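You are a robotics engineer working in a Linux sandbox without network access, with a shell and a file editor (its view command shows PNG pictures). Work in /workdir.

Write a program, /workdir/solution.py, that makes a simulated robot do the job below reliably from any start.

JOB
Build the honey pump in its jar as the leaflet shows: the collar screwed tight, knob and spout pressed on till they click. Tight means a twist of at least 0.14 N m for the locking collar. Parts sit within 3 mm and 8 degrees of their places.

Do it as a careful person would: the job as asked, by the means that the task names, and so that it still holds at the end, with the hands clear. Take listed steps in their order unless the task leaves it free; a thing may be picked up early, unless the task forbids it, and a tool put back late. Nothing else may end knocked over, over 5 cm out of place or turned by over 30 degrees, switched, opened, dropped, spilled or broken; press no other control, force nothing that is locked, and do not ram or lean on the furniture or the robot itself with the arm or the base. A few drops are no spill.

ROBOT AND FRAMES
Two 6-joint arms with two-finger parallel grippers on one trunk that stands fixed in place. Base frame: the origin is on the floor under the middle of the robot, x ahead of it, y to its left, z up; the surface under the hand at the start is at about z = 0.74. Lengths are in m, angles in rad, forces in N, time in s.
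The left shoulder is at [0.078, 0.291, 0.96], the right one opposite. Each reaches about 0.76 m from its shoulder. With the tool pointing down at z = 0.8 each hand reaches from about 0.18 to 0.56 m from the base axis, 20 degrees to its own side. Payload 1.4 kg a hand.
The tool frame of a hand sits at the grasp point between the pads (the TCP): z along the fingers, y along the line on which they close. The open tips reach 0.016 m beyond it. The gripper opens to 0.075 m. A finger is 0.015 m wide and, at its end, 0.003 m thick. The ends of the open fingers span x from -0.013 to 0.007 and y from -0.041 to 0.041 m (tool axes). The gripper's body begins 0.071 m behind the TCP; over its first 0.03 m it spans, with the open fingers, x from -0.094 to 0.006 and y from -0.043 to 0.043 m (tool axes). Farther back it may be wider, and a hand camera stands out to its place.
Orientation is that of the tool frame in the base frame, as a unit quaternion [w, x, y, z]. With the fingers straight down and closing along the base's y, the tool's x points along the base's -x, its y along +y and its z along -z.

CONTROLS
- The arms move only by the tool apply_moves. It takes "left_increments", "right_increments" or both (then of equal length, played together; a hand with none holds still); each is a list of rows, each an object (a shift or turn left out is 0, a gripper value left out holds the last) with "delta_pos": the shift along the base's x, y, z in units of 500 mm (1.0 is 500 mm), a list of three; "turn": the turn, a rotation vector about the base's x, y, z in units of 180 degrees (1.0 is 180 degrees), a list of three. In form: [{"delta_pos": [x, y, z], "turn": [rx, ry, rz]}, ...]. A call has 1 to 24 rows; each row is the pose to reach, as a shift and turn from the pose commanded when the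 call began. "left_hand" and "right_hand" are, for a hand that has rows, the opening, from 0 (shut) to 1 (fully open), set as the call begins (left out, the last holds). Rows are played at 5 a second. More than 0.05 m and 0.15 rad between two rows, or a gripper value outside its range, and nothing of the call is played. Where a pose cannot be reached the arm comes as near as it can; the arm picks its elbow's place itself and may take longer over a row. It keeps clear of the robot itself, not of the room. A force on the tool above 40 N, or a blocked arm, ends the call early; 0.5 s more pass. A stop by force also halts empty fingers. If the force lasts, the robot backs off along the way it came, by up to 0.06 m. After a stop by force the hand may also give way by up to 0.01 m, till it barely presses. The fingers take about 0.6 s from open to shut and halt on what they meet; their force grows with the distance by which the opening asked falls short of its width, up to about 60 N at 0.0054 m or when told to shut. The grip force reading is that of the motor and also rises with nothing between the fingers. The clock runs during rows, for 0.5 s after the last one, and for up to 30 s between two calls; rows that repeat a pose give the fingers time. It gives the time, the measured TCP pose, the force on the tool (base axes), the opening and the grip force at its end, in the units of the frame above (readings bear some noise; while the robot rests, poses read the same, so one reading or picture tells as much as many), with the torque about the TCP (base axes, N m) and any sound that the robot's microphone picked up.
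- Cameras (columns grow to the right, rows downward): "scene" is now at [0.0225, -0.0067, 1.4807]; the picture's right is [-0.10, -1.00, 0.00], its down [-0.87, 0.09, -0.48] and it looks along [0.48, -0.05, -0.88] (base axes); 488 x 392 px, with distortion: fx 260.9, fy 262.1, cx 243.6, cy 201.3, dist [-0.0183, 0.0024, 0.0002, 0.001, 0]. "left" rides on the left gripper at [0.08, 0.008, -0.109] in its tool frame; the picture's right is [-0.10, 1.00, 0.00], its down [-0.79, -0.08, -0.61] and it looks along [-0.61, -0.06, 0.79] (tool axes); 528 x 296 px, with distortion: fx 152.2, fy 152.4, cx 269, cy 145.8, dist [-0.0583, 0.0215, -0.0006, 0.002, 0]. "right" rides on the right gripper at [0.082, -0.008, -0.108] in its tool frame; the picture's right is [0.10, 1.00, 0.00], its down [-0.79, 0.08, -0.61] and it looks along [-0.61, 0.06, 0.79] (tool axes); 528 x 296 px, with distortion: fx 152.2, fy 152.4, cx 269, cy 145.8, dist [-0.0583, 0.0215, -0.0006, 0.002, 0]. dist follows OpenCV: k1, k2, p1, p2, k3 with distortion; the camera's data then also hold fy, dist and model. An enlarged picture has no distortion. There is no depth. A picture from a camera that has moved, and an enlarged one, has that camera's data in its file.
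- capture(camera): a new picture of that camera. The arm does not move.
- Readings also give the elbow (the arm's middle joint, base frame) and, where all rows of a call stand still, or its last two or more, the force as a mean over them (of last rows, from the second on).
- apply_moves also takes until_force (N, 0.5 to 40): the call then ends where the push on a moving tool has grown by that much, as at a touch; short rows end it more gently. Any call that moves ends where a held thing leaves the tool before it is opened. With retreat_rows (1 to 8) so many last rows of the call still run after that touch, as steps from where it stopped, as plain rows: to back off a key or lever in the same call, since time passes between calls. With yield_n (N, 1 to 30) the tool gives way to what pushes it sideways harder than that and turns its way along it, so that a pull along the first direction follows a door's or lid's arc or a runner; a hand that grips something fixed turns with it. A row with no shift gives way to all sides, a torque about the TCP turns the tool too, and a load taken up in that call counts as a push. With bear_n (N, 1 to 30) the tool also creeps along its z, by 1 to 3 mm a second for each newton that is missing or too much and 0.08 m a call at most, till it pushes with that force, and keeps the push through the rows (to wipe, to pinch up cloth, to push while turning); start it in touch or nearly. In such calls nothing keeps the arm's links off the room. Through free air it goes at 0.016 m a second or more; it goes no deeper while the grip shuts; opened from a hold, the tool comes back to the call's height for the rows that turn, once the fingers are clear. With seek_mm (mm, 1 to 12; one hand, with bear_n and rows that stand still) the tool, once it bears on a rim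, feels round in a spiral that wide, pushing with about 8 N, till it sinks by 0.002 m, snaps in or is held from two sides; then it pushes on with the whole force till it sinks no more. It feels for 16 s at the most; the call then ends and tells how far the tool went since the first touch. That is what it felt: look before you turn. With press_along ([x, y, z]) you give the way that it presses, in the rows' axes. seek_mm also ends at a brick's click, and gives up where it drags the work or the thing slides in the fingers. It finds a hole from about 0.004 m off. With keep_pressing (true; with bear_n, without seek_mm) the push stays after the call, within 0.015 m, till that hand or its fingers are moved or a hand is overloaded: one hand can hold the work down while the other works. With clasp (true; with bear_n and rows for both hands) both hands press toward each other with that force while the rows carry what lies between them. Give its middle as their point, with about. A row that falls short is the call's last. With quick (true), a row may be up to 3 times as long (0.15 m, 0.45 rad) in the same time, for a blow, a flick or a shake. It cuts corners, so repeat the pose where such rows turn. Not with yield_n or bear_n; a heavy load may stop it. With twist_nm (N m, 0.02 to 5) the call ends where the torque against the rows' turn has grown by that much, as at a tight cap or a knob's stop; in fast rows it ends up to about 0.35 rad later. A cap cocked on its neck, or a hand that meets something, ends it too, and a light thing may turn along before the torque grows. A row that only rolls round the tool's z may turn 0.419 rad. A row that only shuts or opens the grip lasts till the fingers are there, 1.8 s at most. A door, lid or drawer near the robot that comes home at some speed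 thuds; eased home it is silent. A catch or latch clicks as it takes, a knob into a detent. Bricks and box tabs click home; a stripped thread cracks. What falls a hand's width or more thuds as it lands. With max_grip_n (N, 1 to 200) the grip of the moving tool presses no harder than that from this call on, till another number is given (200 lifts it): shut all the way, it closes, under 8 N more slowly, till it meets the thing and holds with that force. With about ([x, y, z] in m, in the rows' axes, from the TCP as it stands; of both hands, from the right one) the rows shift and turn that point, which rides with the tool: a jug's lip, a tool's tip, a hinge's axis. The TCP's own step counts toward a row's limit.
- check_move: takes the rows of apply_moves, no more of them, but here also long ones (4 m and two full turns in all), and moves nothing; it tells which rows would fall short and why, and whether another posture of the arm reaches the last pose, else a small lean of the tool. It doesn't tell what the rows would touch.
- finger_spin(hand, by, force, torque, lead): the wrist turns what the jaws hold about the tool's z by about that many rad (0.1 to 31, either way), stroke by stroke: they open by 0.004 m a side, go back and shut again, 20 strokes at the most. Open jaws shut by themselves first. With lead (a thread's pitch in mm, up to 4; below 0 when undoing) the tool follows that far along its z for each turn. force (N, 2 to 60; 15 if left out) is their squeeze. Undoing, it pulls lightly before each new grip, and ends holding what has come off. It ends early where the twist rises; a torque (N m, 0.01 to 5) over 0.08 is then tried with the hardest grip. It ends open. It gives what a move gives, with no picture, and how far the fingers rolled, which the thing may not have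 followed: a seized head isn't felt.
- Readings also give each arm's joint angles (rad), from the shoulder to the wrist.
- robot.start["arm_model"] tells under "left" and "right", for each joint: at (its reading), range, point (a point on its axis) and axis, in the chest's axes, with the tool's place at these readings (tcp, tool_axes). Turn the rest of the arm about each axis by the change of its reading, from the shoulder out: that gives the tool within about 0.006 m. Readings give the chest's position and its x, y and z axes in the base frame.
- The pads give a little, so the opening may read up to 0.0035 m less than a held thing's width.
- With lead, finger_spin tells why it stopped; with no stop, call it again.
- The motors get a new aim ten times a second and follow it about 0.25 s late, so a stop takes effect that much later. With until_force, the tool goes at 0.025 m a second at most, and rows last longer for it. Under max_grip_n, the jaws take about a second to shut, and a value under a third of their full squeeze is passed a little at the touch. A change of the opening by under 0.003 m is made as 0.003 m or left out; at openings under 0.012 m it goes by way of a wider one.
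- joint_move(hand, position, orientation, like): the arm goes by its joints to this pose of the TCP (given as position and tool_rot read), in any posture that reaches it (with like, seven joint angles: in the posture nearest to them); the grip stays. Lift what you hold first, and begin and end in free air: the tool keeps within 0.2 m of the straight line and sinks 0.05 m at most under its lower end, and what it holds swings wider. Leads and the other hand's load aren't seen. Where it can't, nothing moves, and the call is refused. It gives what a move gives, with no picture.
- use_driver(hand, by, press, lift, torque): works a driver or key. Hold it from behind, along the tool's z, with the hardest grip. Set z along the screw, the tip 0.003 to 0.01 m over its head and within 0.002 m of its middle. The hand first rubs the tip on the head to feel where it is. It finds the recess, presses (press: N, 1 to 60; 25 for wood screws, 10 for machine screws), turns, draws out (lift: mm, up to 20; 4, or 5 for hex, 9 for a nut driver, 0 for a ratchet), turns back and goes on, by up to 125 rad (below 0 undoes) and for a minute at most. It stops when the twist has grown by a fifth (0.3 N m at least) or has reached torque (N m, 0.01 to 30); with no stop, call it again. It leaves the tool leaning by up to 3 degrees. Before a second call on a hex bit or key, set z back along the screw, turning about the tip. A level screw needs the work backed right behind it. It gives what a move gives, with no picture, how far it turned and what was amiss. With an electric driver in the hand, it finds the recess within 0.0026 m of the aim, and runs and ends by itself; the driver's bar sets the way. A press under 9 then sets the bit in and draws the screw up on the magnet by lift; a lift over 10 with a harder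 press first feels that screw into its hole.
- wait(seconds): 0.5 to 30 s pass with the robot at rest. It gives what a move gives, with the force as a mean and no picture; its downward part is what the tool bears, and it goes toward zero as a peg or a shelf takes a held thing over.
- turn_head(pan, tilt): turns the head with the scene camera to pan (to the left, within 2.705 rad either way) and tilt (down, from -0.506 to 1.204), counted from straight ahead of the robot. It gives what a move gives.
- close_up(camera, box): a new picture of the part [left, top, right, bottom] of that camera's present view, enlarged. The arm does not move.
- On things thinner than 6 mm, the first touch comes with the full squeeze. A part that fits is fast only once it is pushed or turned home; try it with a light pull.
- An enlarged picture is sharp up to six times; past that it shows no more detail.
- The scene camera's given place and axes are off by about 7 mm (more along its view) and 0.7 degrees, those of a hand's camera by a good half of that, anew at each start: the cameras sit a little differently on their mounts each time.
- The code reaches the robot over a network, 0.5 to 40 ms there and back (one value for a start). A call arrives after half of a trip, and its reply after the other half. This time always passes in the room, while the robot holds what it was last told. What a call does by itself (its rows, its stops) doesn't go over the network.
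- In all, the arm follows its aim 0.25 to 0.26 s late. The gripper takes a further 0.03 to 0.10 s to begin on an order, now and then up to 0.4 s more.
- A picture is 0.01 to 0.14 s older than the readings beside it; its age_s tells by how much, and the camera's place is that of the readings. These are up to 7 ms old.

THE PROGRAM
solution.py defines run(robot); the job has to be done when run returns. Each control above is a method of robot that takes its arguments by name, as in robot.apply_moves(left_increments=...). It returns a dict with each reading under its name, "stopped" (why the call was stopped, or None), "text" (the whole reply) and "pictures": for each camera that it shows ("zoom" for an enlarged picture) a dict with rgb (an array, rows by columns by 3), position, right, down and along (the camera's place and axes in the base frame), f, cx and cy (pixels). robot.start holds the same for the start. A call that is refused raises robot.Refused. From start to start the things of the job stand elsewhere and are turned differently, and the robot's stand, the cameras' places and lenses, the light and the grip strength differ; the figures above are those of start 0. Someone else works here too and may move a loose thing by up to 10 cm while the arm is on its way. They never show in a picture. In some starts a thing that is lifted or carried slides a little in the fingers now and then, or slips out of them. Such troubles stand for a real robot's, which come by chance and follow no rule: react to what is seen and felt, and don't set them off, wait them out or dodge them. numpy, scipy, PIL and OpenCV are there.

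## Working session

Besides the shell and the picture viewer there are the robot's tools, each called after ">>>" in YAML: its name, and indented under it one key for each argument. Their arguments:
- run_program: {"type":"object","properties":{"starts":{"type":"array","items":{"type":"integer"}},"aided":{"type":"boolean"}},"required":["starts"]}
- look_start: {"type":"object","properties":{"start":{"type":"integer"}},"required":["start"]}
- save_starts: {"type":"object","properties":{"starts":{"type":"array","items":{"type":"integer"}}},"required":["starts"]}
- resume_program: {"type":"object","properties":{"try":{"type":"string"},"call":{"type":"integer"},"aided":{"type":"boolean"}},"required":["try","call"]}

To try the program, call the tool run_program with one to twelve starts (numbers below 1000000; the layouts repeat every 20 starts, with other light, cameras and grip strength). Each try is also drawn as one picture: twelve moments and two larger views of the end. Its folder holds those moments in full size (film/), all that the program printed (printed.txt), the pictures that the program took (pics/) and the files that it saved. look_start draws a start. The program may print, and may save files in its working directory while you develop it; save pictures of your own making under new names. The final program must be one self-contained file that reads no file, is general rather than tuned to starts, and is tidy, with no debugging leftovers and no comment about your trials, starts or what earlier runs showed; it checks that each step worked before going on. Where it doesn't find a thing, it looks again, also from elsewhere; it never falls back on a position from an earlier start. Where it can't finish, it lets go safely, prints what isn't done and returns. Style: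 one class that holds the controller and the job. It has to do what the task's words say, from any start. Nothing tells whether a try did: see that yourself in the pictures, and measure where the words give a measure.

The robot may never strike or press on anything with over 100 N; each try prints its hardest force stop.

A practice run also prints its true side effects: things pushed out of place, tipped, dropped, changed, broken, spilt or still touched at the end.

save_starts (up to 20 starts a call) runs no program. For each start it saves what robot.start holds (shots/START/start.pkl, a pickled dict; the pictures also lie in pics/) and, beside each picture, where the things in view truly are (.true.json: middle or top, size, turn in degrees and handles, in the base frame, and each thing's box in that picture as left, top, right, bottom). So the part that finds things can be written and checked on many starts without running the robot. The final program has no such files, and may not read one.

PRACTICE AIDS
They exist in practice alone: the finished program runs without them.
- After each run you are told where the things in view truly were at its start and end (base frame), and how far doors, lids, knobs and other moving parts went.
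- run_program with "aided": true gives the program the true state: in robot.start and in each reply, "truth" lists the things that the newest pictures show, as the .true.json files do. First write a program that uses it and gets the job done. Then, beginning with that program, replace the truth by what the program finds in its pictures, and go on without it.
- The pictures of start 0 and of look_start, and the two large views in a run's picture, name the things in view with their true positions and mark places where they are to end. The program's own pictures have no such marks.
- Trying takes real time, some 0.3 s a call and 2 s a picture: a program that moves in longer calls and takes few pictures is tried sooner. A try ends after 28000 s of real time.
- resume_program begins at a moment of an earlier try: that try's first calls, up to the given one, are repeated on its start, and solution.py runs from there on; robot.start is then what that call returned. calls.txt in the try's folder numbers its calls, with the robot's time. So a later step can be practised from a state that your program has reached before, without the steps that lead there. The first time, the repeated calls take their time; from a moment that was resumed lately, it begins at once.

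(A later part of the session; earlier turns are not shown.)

```bash
cd /workdir && cat src/k_handle.py src/j_plan.py
```

```text
    # ---- handling

    def pick(self, part, plan):
        """Takes hold of a part; gives the arm that has it."""
        if not np.isfinite(plan.cost):
            part.chain, part.views, part.guesses = (), [], []
            raise RuntimeError(f"no hand can get at the {part.name}")
        arm, grip = plan.arm, plan.grip @ plan.skew
        planned = placed(part.chain) @ grip
        part.tried.append(planned[:3, 2])
        self.set_fingers(arm, plan.width + plan.spare)
        way = planned[:3, 2] if plan.along else -Z
        self.travel(arm, pose(-APPROACH * way) @ planned)
        if not self.confirm(arm, part) or length(twist(planned, placed(part.chain) @ grip) * REACH) > 8 * MM:
            raise RuntimeError(f"the {part.name} was not where it had been")
        tool = placed(part.chain) @ grip
        # On the board's edge, the finger on the low side has to touch first, or the part is pushed off.
        sides = ground(carry(tool, np.outer((plan.width / 2, -plan.width / 2), Y) + 8 * MM * Z))
        self.close_in(arm, tool @ pose(2.5 * MM * np.sign(sides[0] - sides[1]) * Y), way)
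        self.grasp(arm, plan.width, part.force, plan.spare - SPARE)
        slip = twist(tool, arm.tool.pose) * (1, 0, 1, 0, 1, 0)
        held = node(inverse(twisted(plan.grip, slip)), 2 * MM, 3 * DEG)
        arm.part, part.width = part, min(arm.width, plan.width)
        part.chain, part.views, part.guesses = (arm.tool, held), [], []
        return arm

    def drag(self, part, plan):
        """Draws a part to a better place with the shut fingertips on top of it; tells whether there was a way.

        The tips first rub a small circle, so that they drop into the part's hole if it has one.
        """
        way = self.plan_drag(part, plan)
        if way:
            arm, tool, shift = way
            self.set_fingers(arm, 0)
            self.travel(arm, pose(HOVER * Z) @ tool)
            self.look(arm, tool[:3, 3], 80 * MM)
            self.line_up(arm, pose(4 * MM * Z) @ tool, -Z, 1.5 * MM, 15 * MM * Z)
            self.glide(arm, pose(-2 * MM * Z) @ tool, 0.1)
            arm.push = 2.0
            self.drive(arm, [motor_angles(arm, pose(spot * MM) @ tool) for spot in (*hoop(4, -2, count=8), -2 * Z)], 0.1)
            self.glide(arm, pose(shift - 2 * MM * Z) @ tool, 0.15)
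            arm.push = 0.0
            self.glide(arm, pose(shift + HOVER * Z) @ tool)
            part.guesses = list(pose(np.outer((0, 1), shift)) @ placed(part.chain))
            part.chain, part.views, part.tried = (), [], []
        return bool(way)

    def close_in(self, arm, tool, way):
        """Brings the open fingers along a way to a grip."""
        for back, within in (0.6 * APPROACH, 2.5 * MM), (0, 1.2 * MM):
            self.glide(arm, pose(-back * way) @ tool)
            self.line_up(arm, pose(-back * way) @ tool, way, within)

    def grasp(self, arm, width, force, extra=0.0):
        """Shuts the fingers gently, and then firmly if they have met something of this width, or some extra."""
        self.set_fingers(arm, 0, 8)
        if arm.width > width + 3.5 * MM:
            self.set_fingers(arm, 0, min(force, 18))
        if not -3.5 * MM < arm.width - width < 3.5 * MM + extra:
            self.back_off(arm, width + SPARE + extra)
            raise RuntimeError("the fingers missed the part")
        self.set_fingers(arm, 0, force)

    def lift(self, arm):
        """Raises the held part straight up, clear of what it stood on."""
        held, top = self.held_pose(arm), self.gate_pose(arm.part.seat.gates[0])[2, 3] + HOVER
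        self.glide(arm, pose((top - held[2, 3] if on_pump(held) else LIFT) * Z) @ true_links(arm, arm.wanted)[6])

    def back_off(self, arm, opening):
        """Opens the fingers and draws the hand back along them."""
        self.set_fingers(arm, opening)
        self.glide(arm, arm.tool.pose @ pose(-APPROACH * Z))

    def let_go(self, arm):
        self.part_with(arm)
        self.back_off(arm, arm.width + RELEASE + 1 * MM)

    def measure(self, arm, around, radius, helpers=(), hosts=()):
        """Places the held part in the hand, and what it is to go on, by all cameras that can see them."""
        part, held = arm.part, arm.part.chain[1]
        hands, hosts = [arm, *helpers], [host for host in hosts if host.chain]
        for host in hosts:
            frame = placed(host.chain)
            host.chain = node(pose((host.seat.height - frame[2, 3]) * Z) @ frame, *host.seat.play),
        views = [view for hand in hands for view in self.look(hand, around, radius)]
        views.append(self.snap(self.scene, around, radius))
        zooms = views[1::2] + views[-1:]
        pivots = [0] if "ball" in part.name else steps(-24, 24, 2)
        slips = twist_grid(steps(-12, 12, 1.5), [0], steps(-12, 12, 1.5), [0], pivots, [0])
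        pad = pose(8 * MM * Z)
        slips, doubt = pad @ twisted(np.eye(4), slips) @ inverse(pad), length(slips / np.repeat([8 * MM, 16 * DEG], 3))
        motions = arm.tool.pose @ slips @ inverse(arm.tool.pose)
        scores = sum(try_motions(view, motions, max(1.0, 0.7 * MM * view.size[1] / 2 / radius), [part.name])
                     for view in zooms)
        held.pose = held.prior = slips[(scores - 0.04 * doubt).argmax()] @ held.pose
        nodes = [held, self.scene.chain[0], *[hand.tool for hand in helpers], *[host.chain[0] for host in hosts]]
        names = [part.name, *LANDMARKS, *[host.name for host in hosts]]
        fit(views, nodes, np.array([1.5, 1, 0.6, 0.3, 0]) * MM, names)

    def attend(self, arm, point, descent):
        """Sends the free hand to watch a point from across the line of sight of this arm, which is to descend."""
        helper, own = self.other(arm), unit(point - placed(arm.chain)[:3, 3])
        lowered = [thing(item.name, item.shape, node(pose(-descent * Z)), *item.chain, margin=5 * MM)
                   for item in arm.things]

        def worth(sights):
            return np.abs(np.cross(sights[:, :3, 2], own)[:, 2]) + 0.3 * sights[:, 2, 2]
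        return [helper] * any(self.go_to_watch(helper, point + rise * Z, (0.24, 0.28, 0.33, 0.4), worth, lowered)
                              for rise in (0, 50 * MM))

    def tool_over(self, arm, gate, turn, height):
        """The tool's pose with the held part so high over a gate."""
        return pose(height * Z) @ self.gate_pose(gate) @ turn @ inverse(arm.part.chain[1].pose)

    def offset(self, arm, gate, turn):
        """How far the held part is from entering a gate."""
        mouth = carry(placed(gate.host.chain), gate.point)
        return carry(arm.tool.pose @ inverse(self.tool_over(arm, gate, turn, 0)), mouth) - mouth

    def align(self, arm, gate, turn, helpers):
        """Brings the held part to just over a gate."""
        part = arm.part
        for allowed in np.array([1.2, 1.2, 1.6, 2])[:gate.looks] * gate.within:
            mouth = carry(placed(gate.host.chain), gate.point)
            middle = (mouth + carry(self.held_pose(arm), part.shape.middle)) / 2
            self.measure(arm, middle, 0.8 * part.shape.reach + 25 * MM, helpers, [gate.host])
            miss, tool = self.offset(arm, gate, turn), self.tool_over(arm, gate, turn, 5 * MM)
            if length(miss[:2]) < allowed and miss[2] < 9 * MM:
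                return
            if miss[2] > 12 * MM:
                self.glide(arm, tool)
            point = carry(inverse(self.tool_over(arm, gate, turn, 0)), carry(placed(gate.host.chain), gate.point))
            self.line_up(arm, tool, -Z, gate.within, point)

    def seek(self, arm, force=5):
        """Feels round on a rim till the held part sinks in."""
        self.send(arm, [arm.aim] * 2, bear_n=force, seek_mm=4, press_along=[0, 0, -1])

    def put(self, arm, turn, depth):
        """Lowers the held part through the gates of its seat, watched by the other hand."""
        gates = arm.part.seat.gates
        self.travel(arm, self.tool_over(arm, gates[0], turn, HOVER))
        descent = self.held_pose(arm)[2, 3] - self.gate_pose(gates[-1])[2, 3] + depth
        helpers = self.attend(arm, carry(placed(gates[-1].host.chain), gates[-1].point).clip((-1, -1, 0.1)), descent)
        for gate in gates:
            retreat = self.offset(arm, gate, turn)[2] if gate is not gates[0] else 0
            for _ in range(4):
                self.align(arm, gate, turn, helpers)
                below = min(depth, 9 * MM)
                self.glide(arm, self.tool_over(arm, gate, turn, -below), 0.06)
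                if self.offset(arm, gate, turn)[2] > 5.5 * MM - below:
                    self.seek(arm)
                if self.offset(arm, gate, turn)[2] < 5.5 * MM - below:
                    break
                self.glide(arm, self.tool_over(arm, gate, turn, max(retreat, 12 * MM)))
            else:
                raise RuntimeError(f"the {arm.part.name} did not go in")
        if depth > below:
            self.glide(arm, self.tool_over(arm, gate, turn, -depth), 0.15)
        return helpers

    def press(self, arm):
        """Pushes the held part home, harder by steps and then rocking it, till it clicks or the arm can do no more."""
        part, gate = arm.part, arm.part.seat.gates[-1]
        offs = length(twist(self.gate_pose(gate) @ part.symmetries, self.held_pose(arm))[:, 3:])
        turn, rocks = part.symmetries[offs.argmin()], [spin(axis, 2.5 * DEG) for axis in (Y, -Y, X, -X)]
        arm.push = 33
        while np.abs(yielding(arm, arm.wanted)).max() > MOST_YIELD:
            arm.push -= 1
        efforts = [(push, np.eye(4)) for push in range(arm.push, 7, -3)][::-1] + [(arm.push, rock) for rock in rocks]
        for push, rock in efforts:
            arm.push = push
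            if self.clicked or not self.glide(arm, self.tool_over(arm, gate, rock @ turn, -part.seat.depths[0])):
                break
        arm.push = 0.0
        self.glide(arm, self.tool_over(arm, gate, turn, part.seat.height - self.gate_pose(gate)[2, 3]))

    # ---- planning

    def hold_costs(self, arm, frames, grips, things, lift=LIFT, spare=SPARE, approach=APPROACH):
        """What it costs an arm to be at a part in each of these poses by each grip; infinite where it can't."""
        if frames.ndim > 2 and len(frames) > 1 and frames.size * len(grips.tools) > 16 * 100000:
            return np.concatenate([self.hold_costs(arm, half, grips, things, lift, spare, approach)
                                   for half in np.array_split(frames, 2)])
        tools = frames[..., None, :, :] @ grips.tools
        costs = np.where(tools[..., 2, 2] < 0.2, 0.0, np.inf)
        openings = np.broadcast_to(grips.widths + spare, costs.shape)

        def reach(tools, _):
            return 25 * (leeway(motor_angles(arm, tools)) - 0.04)

        def room(tools, openings):
            gap = hand_room(tools, openings, things) / MM
            return np.maximum(gap - 0.5, (gap + 2.5) / 25)

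        def shut_room(tools, openings):
            return 3 * finger_room(tools, openings - spare - 1 * MM, things) / MM + 5

        def elbow_room(tools, _):
            return limb_room(true_links(arm, motor_angles(arm, tools)), things) / MM - 3

        def comfort(tools, _):
            postures = motor_angles(arm, tools) + 0.25 * arm.side * np.eye(6)[0]
            return 1 / (0.01 + postures ** 2 @ (0.5, 0.1, 0, 0, 0.15, 0.1))
        ends = [*dict.fromkeys([(0, 0), (lift, 0), (0, approach)])]
        tests = [*itertools.product((reach, room), [*ends, (lift / 2, 0)]), *itertools.product([elbow_room], ends),
                 (shut_room, (0, 0)), (comfort, (0, 0))]
        for test, (up, back) in tests:
            live = np.isfinite(costs)
            if live.any():
                margin = test(pose(up * Z) @ tools[live] @ pose(-back * Z), openings[live])
                costs[live] += np.where(margin > 0, 1 / (np.abs(margin) + 0.1), np.inf)
        return costs

    def gate_pose(self, gate):
        """The pose of a part as it begins to pass a gate."""
        upright = placed(self.kit.body.chain)[:3, :3] if self.kit.body.done else np.eye(3)
        heading = rot(rotvec(upright) * Z)
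        return pose(carry(placed(gate.host.chain), gate.point) - gate.height * Z, heading)

    def rest_pose(self, part):
        """Where a part comes to rest on its seat."""
        frame = self.gate_pose(part.seat.gates[-1])
        frame[2, 3] = part.seat.height
        return frame

    def seat_costs(self, arm, part, grips):
        """What it costs to put a part on its seat: for each depth to let go at, each turn of it and each grip."""
        gates, depths = part.seat.gates, part.seat.depths
        frames = pose(-np.outer(depths, Z))[:, None] @ self.gate_pose(gates[-1]) @ part.symmetries
        lift = self.gate_pose(gates[0])[2, 3] + HOVER - frames[0, 0, 2, 3]
        costs = self.hold_costs(arm, frames, grips, self.standing(part), lift, RELEASE)
        if part.seat.clicks:
            costs[..., length(carry(grips.tools, 8 * MM * Z)[:, :2]) > 14 * MM] = np.inf
        live = np.isfinite(costs)
        if live.any():
            postures = motor_angles(arm, (frames[:, :, None] @ grips.tools)[live])
            frames = links(postures)
            lever = length((frames[:, 6] - frames[:, 3])[:, :2, 3])
            costs[live] += 0.2 / leeway(postures) + 3 * np.tanh((lever / 0.15) ** 2) * part.seat.clicks
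        return costs + 0.5 * np.arange(len(depths))[:, None, None]

    def free_spots(self, part, ups):
        """Poses in which a part can be set down on the board with one of these sides up, at the roomiest places."""
        flat = lay_flat(part, pose(rotation=swing(ups, Z)) @ pose(-part.shape.middle))
        flat[:, 2, 3] -= headroom(part.shape, pose(0.5 * Z) @ flat)[0] - 0.5
        turns = [spin(Z, steps(0, 0 if part.round and frame[2, 2] > 0.9 else 340, 20) * DEG) @ frame for frame in flat]
        others = [item for item in self.standing(part) if item.name not in ("board", "table", "room", "trunk")]
        room = cv2.distanceTransform(1 - footprint(others, 90), cv2.DIST_L2, 5) * CELL
        places = grid(steps(-90, 90, 1), steps(-90, 90, 1), [0]) * CELL
        appeal = self.chance.normal(0, 1 * MM, len(places)) - 0.03 * length(places - (-0.1, 0, 0))
        offsets, footing = part.beads[:, :3] - part.shape.middle, (26 if part is self.kit.lid else 44) * MM
        core = part.shape.middle + unit(offsets) * np.minimum(length(offsets), footing)[:, None]
        spots = []
        for turn in np.vstack(turns):
            gaps = cv2.erode(room, footprint([thing("", part.shape, node(turn))], 25)).ravel()
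            on_board = ground(places + carry(turn, core).min(0)) + ground(places + carry(turn, core).max(0)) == 0
            worth = np.where(on_board & (gaps > 9 * MM), np.minimum(gaps, 35 * MM) + appeal, -np.inf)
            for _ in range(8):
                if np.isfinite(worth.max()):
                    spots.append(pose(places[worth.argmax()]) @ turn)
                    worth[length(places - places[worth.argmax()]) < 50 * MM] = -np.inf
        return np.reshape(spots, (-1, 4, 4))

    def detours(self, part, direct):
        """Spots to set a part down at and take it anew; the cost of finishing from each, and by each grip."""
        spots, things = self.free_spots(part, part.rests), self.standing(part)
        holds = np.array([self.hold_costs(arm, spots[:, None] @ part.symmetries, part.grips, things).min(1)
                          for arm in self.arms])
        by_grip, rolling = direct, spots[:, 2, 2] < 0.9
        for _ in range(3):
            by_spot = (holds + by_grip[:, None]).min((0, 2)) + DETOUR * (1 + rolling * part.round)
            by_grip = np.minimum(direct, (holds + by_spot[:, None]).min(1, initial=np.inf) + part.grips.costs)
        return spots, by_spot, by_grip

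    def direct_costs(self, part):
        return np.array([self.seat_costs(arm, part, part.grips).min((0, 1)) for arm in self.arms]) + part.grips.costs

    def plan_strokes(self):
        """The arm, and its grip, that can turn the collar farthest at a stroke; and the collar's turns along it."""
        tools = tool_pose(17 * MM * Z, 0, steps(-40, 50, 5) * DEG) @ pose(np.array([2, 0, -6]) * MM)
        ways = Record(tools=tools, widths=np.full(len(tools), COLLAR_WIDTH))
        turns = spin(Z, steps(360, -360, -5) * DEG)
        frames = pose(np.r_[self.rest_pose(self.kit.collar)[:2, 3], COLLAR_HOME]) @ turns
        costs = np.array([self.hold_costs(arm, frames, ways, self.standing(), 0, RELEASE) for arm in self.arms])
        for count in range(25, 4, -2):
            sums = np.lib.stride_tricks.sliding_window_view(costs, count, axis=1).sum(-1)
            if np.isfinite(sums.min()):
                side, first, k = np.unravel_index(sums.argmin(), sums.shape)
                return self.arms[side], turns[first:first + count] @ tools[k]
        raise RuntimeError("no hand can turn the collar")

    def plan_pick(self, part):
        """The best way to take a loose part.

        In a tight place the hand may come from straight above, and askew: the part then turns to the fingers.
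        """
        frames, things = placed(part.chain) @ part.symmetries, self.standing(part)
        ways, picks = [], []
        for turn, along in [(SKEWS[0], True)] + [(turn, False) for turn in SKEWS]:
            way = Record(skew=pose(8 * MM * Z, rot(turn)) @ pose(-8 * MM * Z), spare=SPARE + 20 * MM * length(turn),
                         along=along)
            askew = Record(tools=part.grips.tools @ way.skew, widths=part.grips.widths)
            costs = np.array([self.hold_costs(arm, frames, askew, things, LIFT, way.spare, APPROACH * along)
                              for arm in self.arms])
            tools, live = frames[:, None] @ askew.tools, np.isfinite(costs).any(0)
            if not along:
                live[live] = fitting(thing("", part.shape, *part.chain), tools[live],
                                     np.broadcast_to(askew.widths + way.spare, live.shape)[live], -Z)
            costs += np.where(live, 0.5 * (not along) + 12 * length(turn), np.inf)
            costs += sum(3 * (angle_between(tools[..., :3, 2], tried) < 20 * DEG) for tried in part.tried)
            ways.append(way)
            picks.append(costs)
            if np.min(picks) < 3:
                break
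        onward = self.direct_costs(part)
        if (picks + onward[:, None]).min() > 1.5 * DETOUR:
            onward = self.detours(part, onward)[2]
        costs = picks + np.square(picks) / 10 + onward[:, None]
        best = way, side, turn, k = np.unravel_index(costs.argmin(), costs.shape)
        return Record(arm=self.arms[side], grip=part.symmetries[turn] @ part.grips.tools[k], width=part.grips.widths[k],
                      cost=costs[best], risk=np.array(picks)[best], onward=onward, **vars(ways[way]))

    def plan_drag(self, part, plan):
        """The arm, the pose of its shut fingertips on a part, and a shift that betters a plan to take it; or None.

        The steeper the fingers stand, the better they catch.
        """
        frame, things = placed(part.chain), self.standing(part)
        steady = part.name in SQUAT and abs(frame[2, 2]) > 0.95
        if not steady and np.isfinite(plan.cost):
            return None
        corners = carry(frame, part.shape.corners)
        heights = corners @ (frame[:3, 2] * frame[2, 2] if steady else Z)
        top = corners[heights > heights.max() - 0.5 * MM].mean(0)
        shifts = np.multiply.outer((0.04, 0.08, 0.12), hoop(1, 0, count=24)[1:]).reshape(-1, 3)
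        ways = pose(np.multiply.outer(steps(0.125, 1, 0.125), shifts)) @ frame
        shifts = shifts[(clearance(pose(3 * MM * Z) @ ways, part.beads, things).min(0) > -1 * MM)
                        & (np.abs(headroom(part.shape, ways[-1]).min(0)) < 3 * MM)]
        ends = pose(shifts)[:, None] @ frame @ part.symmetries
        picks = np.array([self.hold_costs(arm, ends, part.grips, things).min(1) for arm in self.arms])
        picks, best = (picks + plan.onward[:, None]).min((0, 2)), (plan.cost, None)
        for arm in self.arms:
            leans = grid(steps(-180, 175, 5), steps(0, 70, 5), steps(-180, 170, 10)) * DEG
            for _ in range(3):
                tips = tool_pose(top, *leans.T) @ pose(np.array([-1, 0, -16]) * MM)
                tips[:, 2, 3] += np.abs(tips[:, 2, :2]) @ (4 * MM, 4 * MM)
                costs = self.hold_costs(arm, np.eye(4), Record(tools=tips, widths=0.0), things, HOVER, 0, 0)
                costs += 2 / np.maximum(-tips[:, 2, 2] - tips[:, 2, 0].clip(-0.3), 0.01)
                few = np.argsort(costs)[:150]
                leans = np.repeat(leans[few], 30, 0) + self.chance.normal(0, 2 * DEG, (4500, 3))
            ways = pose(np.multiply.outer((0.3, 0.6, 1), shifts))
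            costs = (self.hold_costs(arm, ways, Record(tools=tips[few], widths=0.0), things, HOVER, 0, 0).mean(0)
                     + costs[few] + picks[:, None])
            if costs.min(initial=np.inf) < best[0]:
                shift, k = np.unravel_index(costs.argmin(), costs.shape)
                best = costs.min(), (arm, tips[few[k]], shifts[shift])
        return best[1]
```

```bash
cd /workdir && cat src/h_look.py src/i_survey.py src/f_grips.py
```

```text
    # ---- looking

    def snap(self, camera, around=None, radius=0.0):
        """A picture of a camera: the whole of it, or the enlarged surroundings of a point."""
        if around is None:
            picture = self.robot.capture(camera=camera.name)["pictures"][camera.name]
        else:
            box = zoom_box(camera.lens, carry(inverse(placed(camera.chain)), around), radius)
            picture = self.robot.close_up(camera=camera.name, box=box)["pictures"]["zoom"]
        view = make_view(picture)
        view.camera, view.chain, view.things = camera, camera.chain or view.chain, self.things()
        return view

    def find_kit(self):
        """Finds the board and the jar with the scene camera, and sets everything in their frame."""
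        for arm in self.arms:
            if self.fixtures:
                self.park(arm)
            else:
                self.jump(arm, arm.rest)
        for gaze in None, (0.0, 0.95), (0.6, 0.95), (-0.6, 0.95):
            if gaze and "head pan, tilt" in self.reply:
                self.take(self.robot.turn_head(pan=gaze[0], tilt=gaze[1]))
            self.scene.chain = None
            view = self.snap(self.scene)
            for guess in board_guesses(view):
                self.set_kit(guess)
                camera = node(inverse(guess) @ view.told, 30 * MM, 2 * DEG)
                view.chain, view.things, self.scene.chain = (camera,), self.things(), (camera,)
                motions = pose(grid(*[steps(-24, 24, 4) * MM] * 2, [0])) @ spin(Z, steps(-3, 3, 1) * DEG)[:, None]
                lock_on([view], camera, inverse(camera.pose) @ motions.reshape(-1, 4, 4) @ camera.pose, 10 * MM)
                views = self.scene_views()
                fit(views, [camera], np.array([5, 3, 2, 1, 0, 0]) * MM, LANDMARKS)
                if kit_agreement(views) > 0.4:
                    yaw = rot(rotvec(view.told[:3, :3] @ camera.pose[:3, :3].T) * Z)
                    self.set_kit(pose(view.told[:3, 3] - yaw @ camera.pose[:3, 3], yaw))
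                    self.scene.chain = node(camera.pose, 0.5 * MM, 0.05 * DEG),
                    return
        raise RuntimeError("the board with the jar was not found")

    def follow_kit(self):
        """The board is not fixed to the table; if it has shifted, the arms and the camera are set anew in its frame."""
        views, shift = self.scene_views(), node(np.eye(4), np.array([8, 8, 0.01]) * MM, np.array([0.01, 0.01, 2]) * DEG)
        for view in views:
            view.chain = shift, *view.chain
        fit(views, [shift], np.array([8, 5, 3, 2, 1, 0]) * MM, LANDMARKS)
        if kit_agreement(views) < 0.35:
            self.find_kit()
        elif length(twist(np.eye(4), shift.pose) * np.repeat([1, 0.2], 3)) > 1.2 * MM:
            self.scene.chain = node(placed(views[0].chain), 0.5 * MM, 0.05 * DEG),
            self.set_kit(self.arms[0].shoulder @ inverse(shift.pose @ self.arms[0].foot))

    def set_kit(self, kit):
        self.fixtures = [thing(name, form, node(np.eye(4))) for name, form in
                         (("board", BOARD), ("stands", STANDS), ("jar", JAR), ("table", TABLE), ("room", KEEP_OUT))]
        self.fixtures.append(thing("trunk", TRUNK, node(inverse(kit)), margin=12 * MM))
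        for arm in self.arms:
            arm.foot = inverse(kit) @ arm.shoulder
            arm.doubt[:6, :6] += np.diag([3 * MM, 3 * MM, 0, 0, 0, 0.4 * DEG]) ** 2
            self.renew(arm)

    def scene_views(self):
        return [self.snap(self.scene, (x, y, 0.02), 0.16) for x, y in grid((-0.11, 0.08), (-0.16, 0.16))]

    def place_camera(self, arm, view):
        """Places a hand's camera on the hand by the fingers in its pictures."""
        shifts, tool, fingers = pose(grid(*[steps(-10, 10, 1) * MM] * 3)), arm.tool.pose, [arm.name + " finger"]
        views = [view, self.snap(arm, carry(tool, -0.012 * Z), 0.035)]
        scores = sum(try_motions(each, tool @ shifts @ inverse(tool), 2.0, fingers) for each in views)
        arm.mount.pose = inverse(shifts[scores.argmax()]) @ arm.mount.prior
        fit(views, [arm.mount], np.array([2, 1, 0.5, 0]) * MM, fingers)

    def place_hand(self, arm, view):
        """Places a hand by a whole picture of its camera; tells whether the picture bears that out.

        The hand is sought widely the first time, and whenever the kit doesn't show where it should.
        """
        reckoned, doubt = arm.tool.pose, np.sqrt(np.diag(np.linalg.inv(arm.tool.weight)))
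        slack = np.clip(2 * length(doubt[:3]) + 0.4 * length(doubt[3:]), 2 * MM, 10 * MM)
        fit([view], [arm.tool], slack * np.array([1, 0.6, 0.3, 0]), LANDMARKS)
        nearby, score = arm.tool.pose, kit_agreement([view]) * arm.placed
        if score > 0.45:
            return True
        turns = pose(rotation=rot(grid(*[steps(-12, 12, 1) * DEG] * 2, steps(-7.5, 7.5, 2.5) * DEG)))
        motions, eye = pose(np.outer((-0.015, 0, 0.015), Z))[:, None] @ turns, pose(arm.mount.pose[:3, 3])
        weight, (looser, needed) = arm.tool.weight, (16, 0.62) if arm.placed else (1, 0.4)
        arm.tool.pose, arm.tool.weight = reckoned, weight / looser
        if lock_on([view], arm.tool, eye @ motions.reshape(-1, 4, 4) @ inverse(eye), 10 * MM) > needed:
            arm.placed, arm.doubt = True, arm.doubt * looser
            return True
        arm.tool.pose, arm.tool.weight = nearby if score > 0.3 else reckoned, weight
        if not arm.placed:
            raise RuntimeError(f"the {arm.name} camera did not make out the kit")
        return score > 0.3

    def look(self, arm, around, radius):
        """A whole and an enlarged picture of a hand's camera, with the hand placed by them."""
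        if self.swaying:
            self.take(self.robot.wait(seconds=0.7))
            self.swaying = False
        views = [self.snap(arm)]
        if not arm.placed:
            self.place_camera(arm, views[0])
        sure = self.place_hand(arm, views[0])
        views.append(self.snap(arm, around, radius))
        if sure:
            self.learn(arm, fit(views, [arm.tool], (1.5 * MM, 0.7 * MM, 0), LANDMARKS))
        return views

    def learn(self, arm, information):
        floor = np.diag(np.repeat([0.25 * MM, 0.06 * DEG], 3) ** 2)
        learn_flaws(arm, arm.tool.pose, np.linalg.inv(np.linalg.inv(information + np.eye(6)) + floor))
        arm.tool.prior, arm.tool.weight = arm.tool.pose, np.linalg.inv(tool_doubt(arm)[2])

    def go_to_watch(self, arm, target, distances, worth, screens=(), squints=(0,)):
        """Aims a hand's camera at a target from the free place whose line of sight is worth most."""
        heading, slope, distance, roll, squint = grid(steps(-165, 180, 15) * DEG, steps(0, 70, 10) * DEG, distances,
                                                      steps(-90, 90, 30) * DEG, squints).T
        sights = tool_pose(target, heading, slope, roll) @ pose(-np.outer(distance, Z))
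        tools = sights @ spin(X, squint) @ spin(Y, 15 * DEG) @ pose(-arm.mount.pose[:3, 3])
        postures = motor_angles(arm, tools)
        scores = worth(sights) - 1.5 * distance - 0.03 * length(postures - arm.angles) - 0.2 * np.abs(squint)
        usable = np.flatnonzero((leeway(postures) > 0.05) & (tools[:, 2, 3] > 0.12) & np.isfinite(scores))
        screens = [*screens, *self.other(arm).things]
        things = self.standing() + self.carried(self.other(arm)) + screens
        for batch in np.array_split(usable[np.argsort(-scores[usable])], 1 + len(usable) // 40):
            batch = batch[~hidden(np.asarray(target), sights[batch, :3, 3], screens, start=10 * MM)]
            for k in batch[self.gaps(arm, postures[batch], things) > 26 * MM] if len(batch) else ():
                if self.follow(arm, postures[k], 1):
                    return True
        return False

    # ---- finding the parts

    def look_over(self, gaze, places):
        """Views of the whole board from the scene camera, and from both hands along a line of sight."""
        def worth(sights):
            return sights[:, :3, 2] @ gaze + 0.5 * np.abs(sights[:, 1, 1] * gaze[2])
        for arm in self.arms:
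            self.park(arm)
        views, screens = self.scene_views(), self.standing(*[part for part in self.parts if not part.done])
        for arm in self.arms:
            for around in np.multiply(places, (1, arm.side, 1)):
                if self.go_to_watch(arm, around, (0.34, 0.39, 0.45), worth, screens):
                    views += self.look(arm, around, 0.135)[1:]
            self.park(arm)
        return views

    def survey(self, views):
        """Places every loose part that the views show; one that they don't speak against stays where it was."""
        loose = [part for part in self.parts if not part.done and len(part.chain) < 2]
        earlier = {part.name: part.chain for part in loose}
        for part in loose:
            part.guesses = [placed(part.chain)] if part.chain else part.guesses
            part.chain, views = (), showing(views, part)
        order = "knob ring lid body collar spout plunger spring ball".split()
        for afresh in False, True:
            for part in sorted(loose, key=lambda part: order.index(part.name.split()[-1])):
                if not part.chain and (afresh or part.guesses):
                    found = [clues(view) for view in views]
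                    frames = part.guesses + (part.homes + likely_poses(part, found, self.chance) if afresh else [])
                    score, link = best_fit(part, frames, found)
                    if score > (0.1 if afresh else 0.18):
                        part.chain = link,
                    elif score > -0.05 and not afresh:
                        part.chain = earlier[part.name]
                    views = showing(views, part, *part.chain)
        for part in loose:
            part.views = views
        return views

    def confirm(self, arm, part, afresh=False):
        """Refines a loose part's place by a hand's camera; one that isn't there is forgotten."""
        if on_pump(placed(part.chain)):
            return self.watch(part, placed(part.chain), [arm])
        middle, radius = carry(placed(part.chain), part.shape.middle), part.shape.reach + 30 * MM
        views = part.views or [self.snap(self.scene, middle, radius)]
        views = showing(views + self.look(arm, middle, radius)[1:], part)
        found, link = [clues(view) for view in views], node(placed(part.chain), 3 * MM, 5 * DEG)
        if afresh:
            near = SEARCH_AREA[length((SEARCH_AREA - middle)[:, :2]) < 20 * MM]
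            score, best = best_fit(part, [link.pose, *likely_poses(part, found, self.chance, near)], found)
            link = best if score > 0 else link
        fit_part(part, link, showing(views, part, link), (3 * MM, 2 * MM, 1 * MM, 0.5 * MM, 0))
        part.chain, part.views = (link,), views
        outlined, visible = agreement(showing(views[-1:], part, link), part.name)
        if outlined < (0.29 if afresh else 0.22 * (visible > 30)) and support(part, link.pose, found[-1]) < 0.08:
            part.chain, part.views, part.guesses = (), views[-1:], []
        return bool(part.chain)

    def watch(self, part, frame, hands):
        """Places a part that is on the pump, near a pose; one that the cameras don't show there is forgotten."""
        link = node(frame, *part.seat.play)
        around, radius = carry(frame, part.shape.middle), part.shape.reach + 25 * MM
        views = [self.look(hand, around, radius)[1] for hand in hands] + [self.snap(self.scene, around, radius)]
        views = showing(views, part, link)
        shifts = grid(steps(-4, 4, 1), steps(-4, 4, 1), steps(-8, 16, 1)) * MM
        scores = sum(try_motions(view, pose(shifts), 1.5, [part.name]) for view in views) - length(shifts * (30, 30, 8))
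        link.pose, link.prior = pose(shifts[scores.argmax()] * [(1, 1, 1), Z]) @ frame
        fit(views, [link], np.array([1.5, 1, 0.6, 0]) * MM, [part.name])
        part.chain = (link,) if agreement(views, part.name)[0] > part.seat.plainness else ()
        return bool(part.chain)

    def view_closely(self, point, distances, worth, **options):
        """Sends the nearer hand, or else the other one, to look at a point; gives those that got there."""
        for arm in sorted(self.arms, key=lambda arm: length(arm.foot[:3, 3] - point)):
            self.park(self.other(arm))
            if not arm.part and self.go_to_watch(arm, point, distances, worth, **options):
                return [arm]
        return []

    def inspect(self, part):
        """Has a close look at a loose part, from a side from which it has not been seen yet."""
        middle = carry(placed(part.chain), part.shape.middle)
        seen = unit([X, *[middle - placed(view.chain)[:3, 3] for view in part.views]])

        def worth(sights):
            return np.minimum(angle_between(sights[:, None, :3, 2], seen).min(1), 0.6)
        hands = self.view_closely(middle, (0.26, 0.32, 0.4), worth, screens=self.standing(part))
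        return not hands or self.confirm(hands[0], part, afresh=True)

    def locate(self, part):
        views = []
        for gaze, places in ROUNDS:
            if part.chain and self.inspect(part):
                return
            refuting = part.views * (len(part.views) == 1)
            views = self.survey(views + refuting + self.look_over(gaze, places))
        if not part.chain or not self.inspect(part):
            raise RuntimeError(f"the {part.name} was not found")

    def find_parts(self):
        views = []
        for gaze, places in ROUNDS:
            if not all(part.chain for part in self.parts):
                views = self.survey(views + self.look_over(gaze, places))


# ---------------------------------------------------------------- the parts and the ways to hold them

SPARE = 14 * MM
RELEASE = 8 * MM
APPROACH = 45 * MM
HOVER = 24 * MM
LIFT = 45 * MM
CELL = 4 * MM
DETOUR = 4.0
ATTEMPTS = 8
TIGHT = 0.32
SKEWS = np.vstack([0 * Z, *[hoop(angle * DEG, 0, count=8)[1:, (0, 2, 1)] for angle in (14, 25)]])
SQUAT = "collar", "ring", "knob"
# The rounds of a search: the line of sight that is wanted, and the places at which the left hand looks.
BESIDE_JAR, BEHIND_JAR = [(-0.13, 0.11, 0.02), (0.08, 0.11, 0.02)], [(0.09, 0.035, 0.015), (0.09, -0.035, 0.015)]
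ROUNDS = (-Z, BESIDE_JAR), (-Z, BEHIND_JAR), *[(unit(gaze), BESIDE_JAR) for gaze in (X - Z, Y - Z, -Y - Z)]


def finger_room(tools, openings, things):
    return np.min([clearance(tools @ pose(np.multiply.outer(side * openings / 2, Y)), FINGER_BEADS[side], things)
                   for side in (-1, 1)], 0)


def hand_room(tools, openings, things):
    """The least gap between a hand and things; the palm has to keep farther off than the fingers."""
    palm = clearance(tools, PALM_BEADS, things, 36 * MM)
    return np.minimum(finger_room(tools, openings, things), np.clip(palm / 3, palm - 6 * MM, palm))


def limb_room(frames, things):
    return np.min([clearance(frames[:, k], balls, things) for k, balls in LIMB_BEADS.items()], 0)


def footprint(things, reach):
    """A map of what things cover, seen from above, that reaches so many cells from the origin."""
    covered = np.zeros((2 * reach + 1,) * 2, np.uint8)
    for item in things:
        for piece in item.shape.solids:
            cells = np.round(carry(placed(item.chain), piece.corners)[:, 1::-1] / CELL + reach).astype(np.int32)
            cv2.fillConvexPoly(covered, cv2.convexHull(cells), 1)
    return covered


def grips(points, axes, width, depths=(4, 8, 12), cost=0.0, aside=-2):
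    """Tool poses in a part's frame that close along the axes on the points (mm), with widths and costs."""
    seats = pose(np.array(points)[:, None] * MM, swing(Y, np.array(axes, float))).reshape(-1, 1, 1, 4, 4)
    tools = seats @ spin(Y, steps(0, 352, 7.5) * DEG)[:, None] @ pose(-grid([aside], [0], depths) * MM)
    costs = np.resize(cost + (np.array(depths) / 15) ** 2, tools.size // 16)
    return tools.reshape(-1, 4, 4), np.full(len(costs), width * MM), costs


def fitting(item, tools, openings, ways):
    """Which grips the open fingers can slide into along these ways without touching the part itself."""
    return np.min([hand_room(pose(-back * MM * ways) @ tools, openings, [item]) for back in (0, 8, 16, 28)], 0) > 2 * MM


def kit_part(name, ups, tries, *ways, tint="plain", force=60, weight=0.0, steady=2, turns=True, flips=False, tees=()):
    """A part of the pump, which may be alike when turned or flipped.

    Ups are its directions that may point up as it lies; the first few are steady enough for setting it down.
    """
    form = SHAPES[name.split()[-1]]
    symmetries = spin(Z, steps(0, 345, 15) * DEG if turns else [0.0])
    if flips:
        symmetries = np.vstack([symmetries, pose(2 * form.middle, rot(np.pi * X)) @ symmetries])
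    tools, widths, costs = map(np.concatenate, zip(*ways))
    item = thing(name, form)
    free = (hand_room(tools, widths + 3 * MM, [item]) > 1 * MM) & fitting(item, tools, widths + SPARE, tools[:, :3, 2])
    points = np.vstack([form.corners, form.edges[form.edges[:, 6] == 0, :3]])
    homes = [pose(np.r_[tee, 14] * MM) for tee in tees]
    return Record(name=name, shape=form, ups=unit(ups), rests=unit(ups[:steady]), tries=tries, tint=tint, force=force,
                  weight=weight, round=turns, symmetries=symmetries,
                  grips=Record(tools=tools[free], widths=widths[free], costs=costs[free]),
                  beads=beads(points[thinned(len(points), 97)] / MM, 0), homes=homes, chain=tuple(map(node, homes)),
                  views=[], tried=[], guesses=[], over_pump=False, done=False)


def kit_parts():
    """The parts in the leaflet's order."""
    around, upright = hoop(1, 0, count=24)[1:], hoop(1, 0, count=12)[1:, ::-1]
    return [
        kit_part("body", [Z, X, -X], 40000, grips([(*BARREL, 100)], around, 31.6, (2, 8)),
                 grips([(*OUTLET, 90)], around, 24.5, (2, 8), 0.4), grips([(*BARREL, 55)], [Y, -Y], 31.6, (2, 8)),
                 weight=3.8, steady=3, turns=False),
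        *[kit_part(name, [Z], 3000, grips([(0, 0, 0)], [Y], 16, (9, 11.5), aside=0.5), force=10, tees=[tee])
          for name, tee in zip(("first ball", "second ball"), TEES)],
        kit_part("spring", [Z, X, -Z], 20000, grips(grid([0], [0], (7, 14, 27.5)), [Y], 22), force=15, flips=True),
        kit_part("plunger", [Z, X - 0.09 * Z, Z], 10000, grips(grid([0], [0], (58, 72)), [Y], 9.7),
                 grips(grid([0], [0], (30, 44)), [Y], 9.7, (8, 12), 0.3), grips([(0, 0, 6.5)], [Y], 22.5, (8, 12), 0.3)),
        kit_part("lid", [Z], 15000, grips(grid([38.2], (-12, 0, 12), [19]), [X, -X], 9.5),
                 grips(grid([38.2], [0], (17, 23)), [Y, -Y], 48.8, (4, 8, 11, 13), 0.3), weight=1.0, turns=False),
        kit_part("collar", [Z, X, Z, -Z], 20000, grips(grid([0], [0], (14, 19)), [Y], 42.3)),
        kit_part("ring", [Z, X, -Z], 3000, grips(grid([0], [0], (5.5, 7.5)), [Y], 23.6, (8, 11, 13.5)),
                 tint="yellow", force=25, flips=True),
        kit_part("knob", [Z, X, -Z], 4000, grips(grid([0], [0], (6, 9)), [Y], 38, (8, 11, 13)),
                 grips([(0, 0, 13)], [Y], 38, (8, 11, 13), 0.5), tint="red"),
        kit_part("spout", [(x, side, z) for x, z in ((0, -0.27), (0.15, 0.27)) for side in (-1, 1)], 60000,
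                 grips([(0, 0, 8)], around, 25, (6, 11)),
                 grips([(-1, 0, 25)], [Y, -Y], 10.6, (6, 11)),
                 grips(grid((-28, -50), [0], [35.7]), upright, 10.6, (8, 12), 1.0), turns=False)]
```

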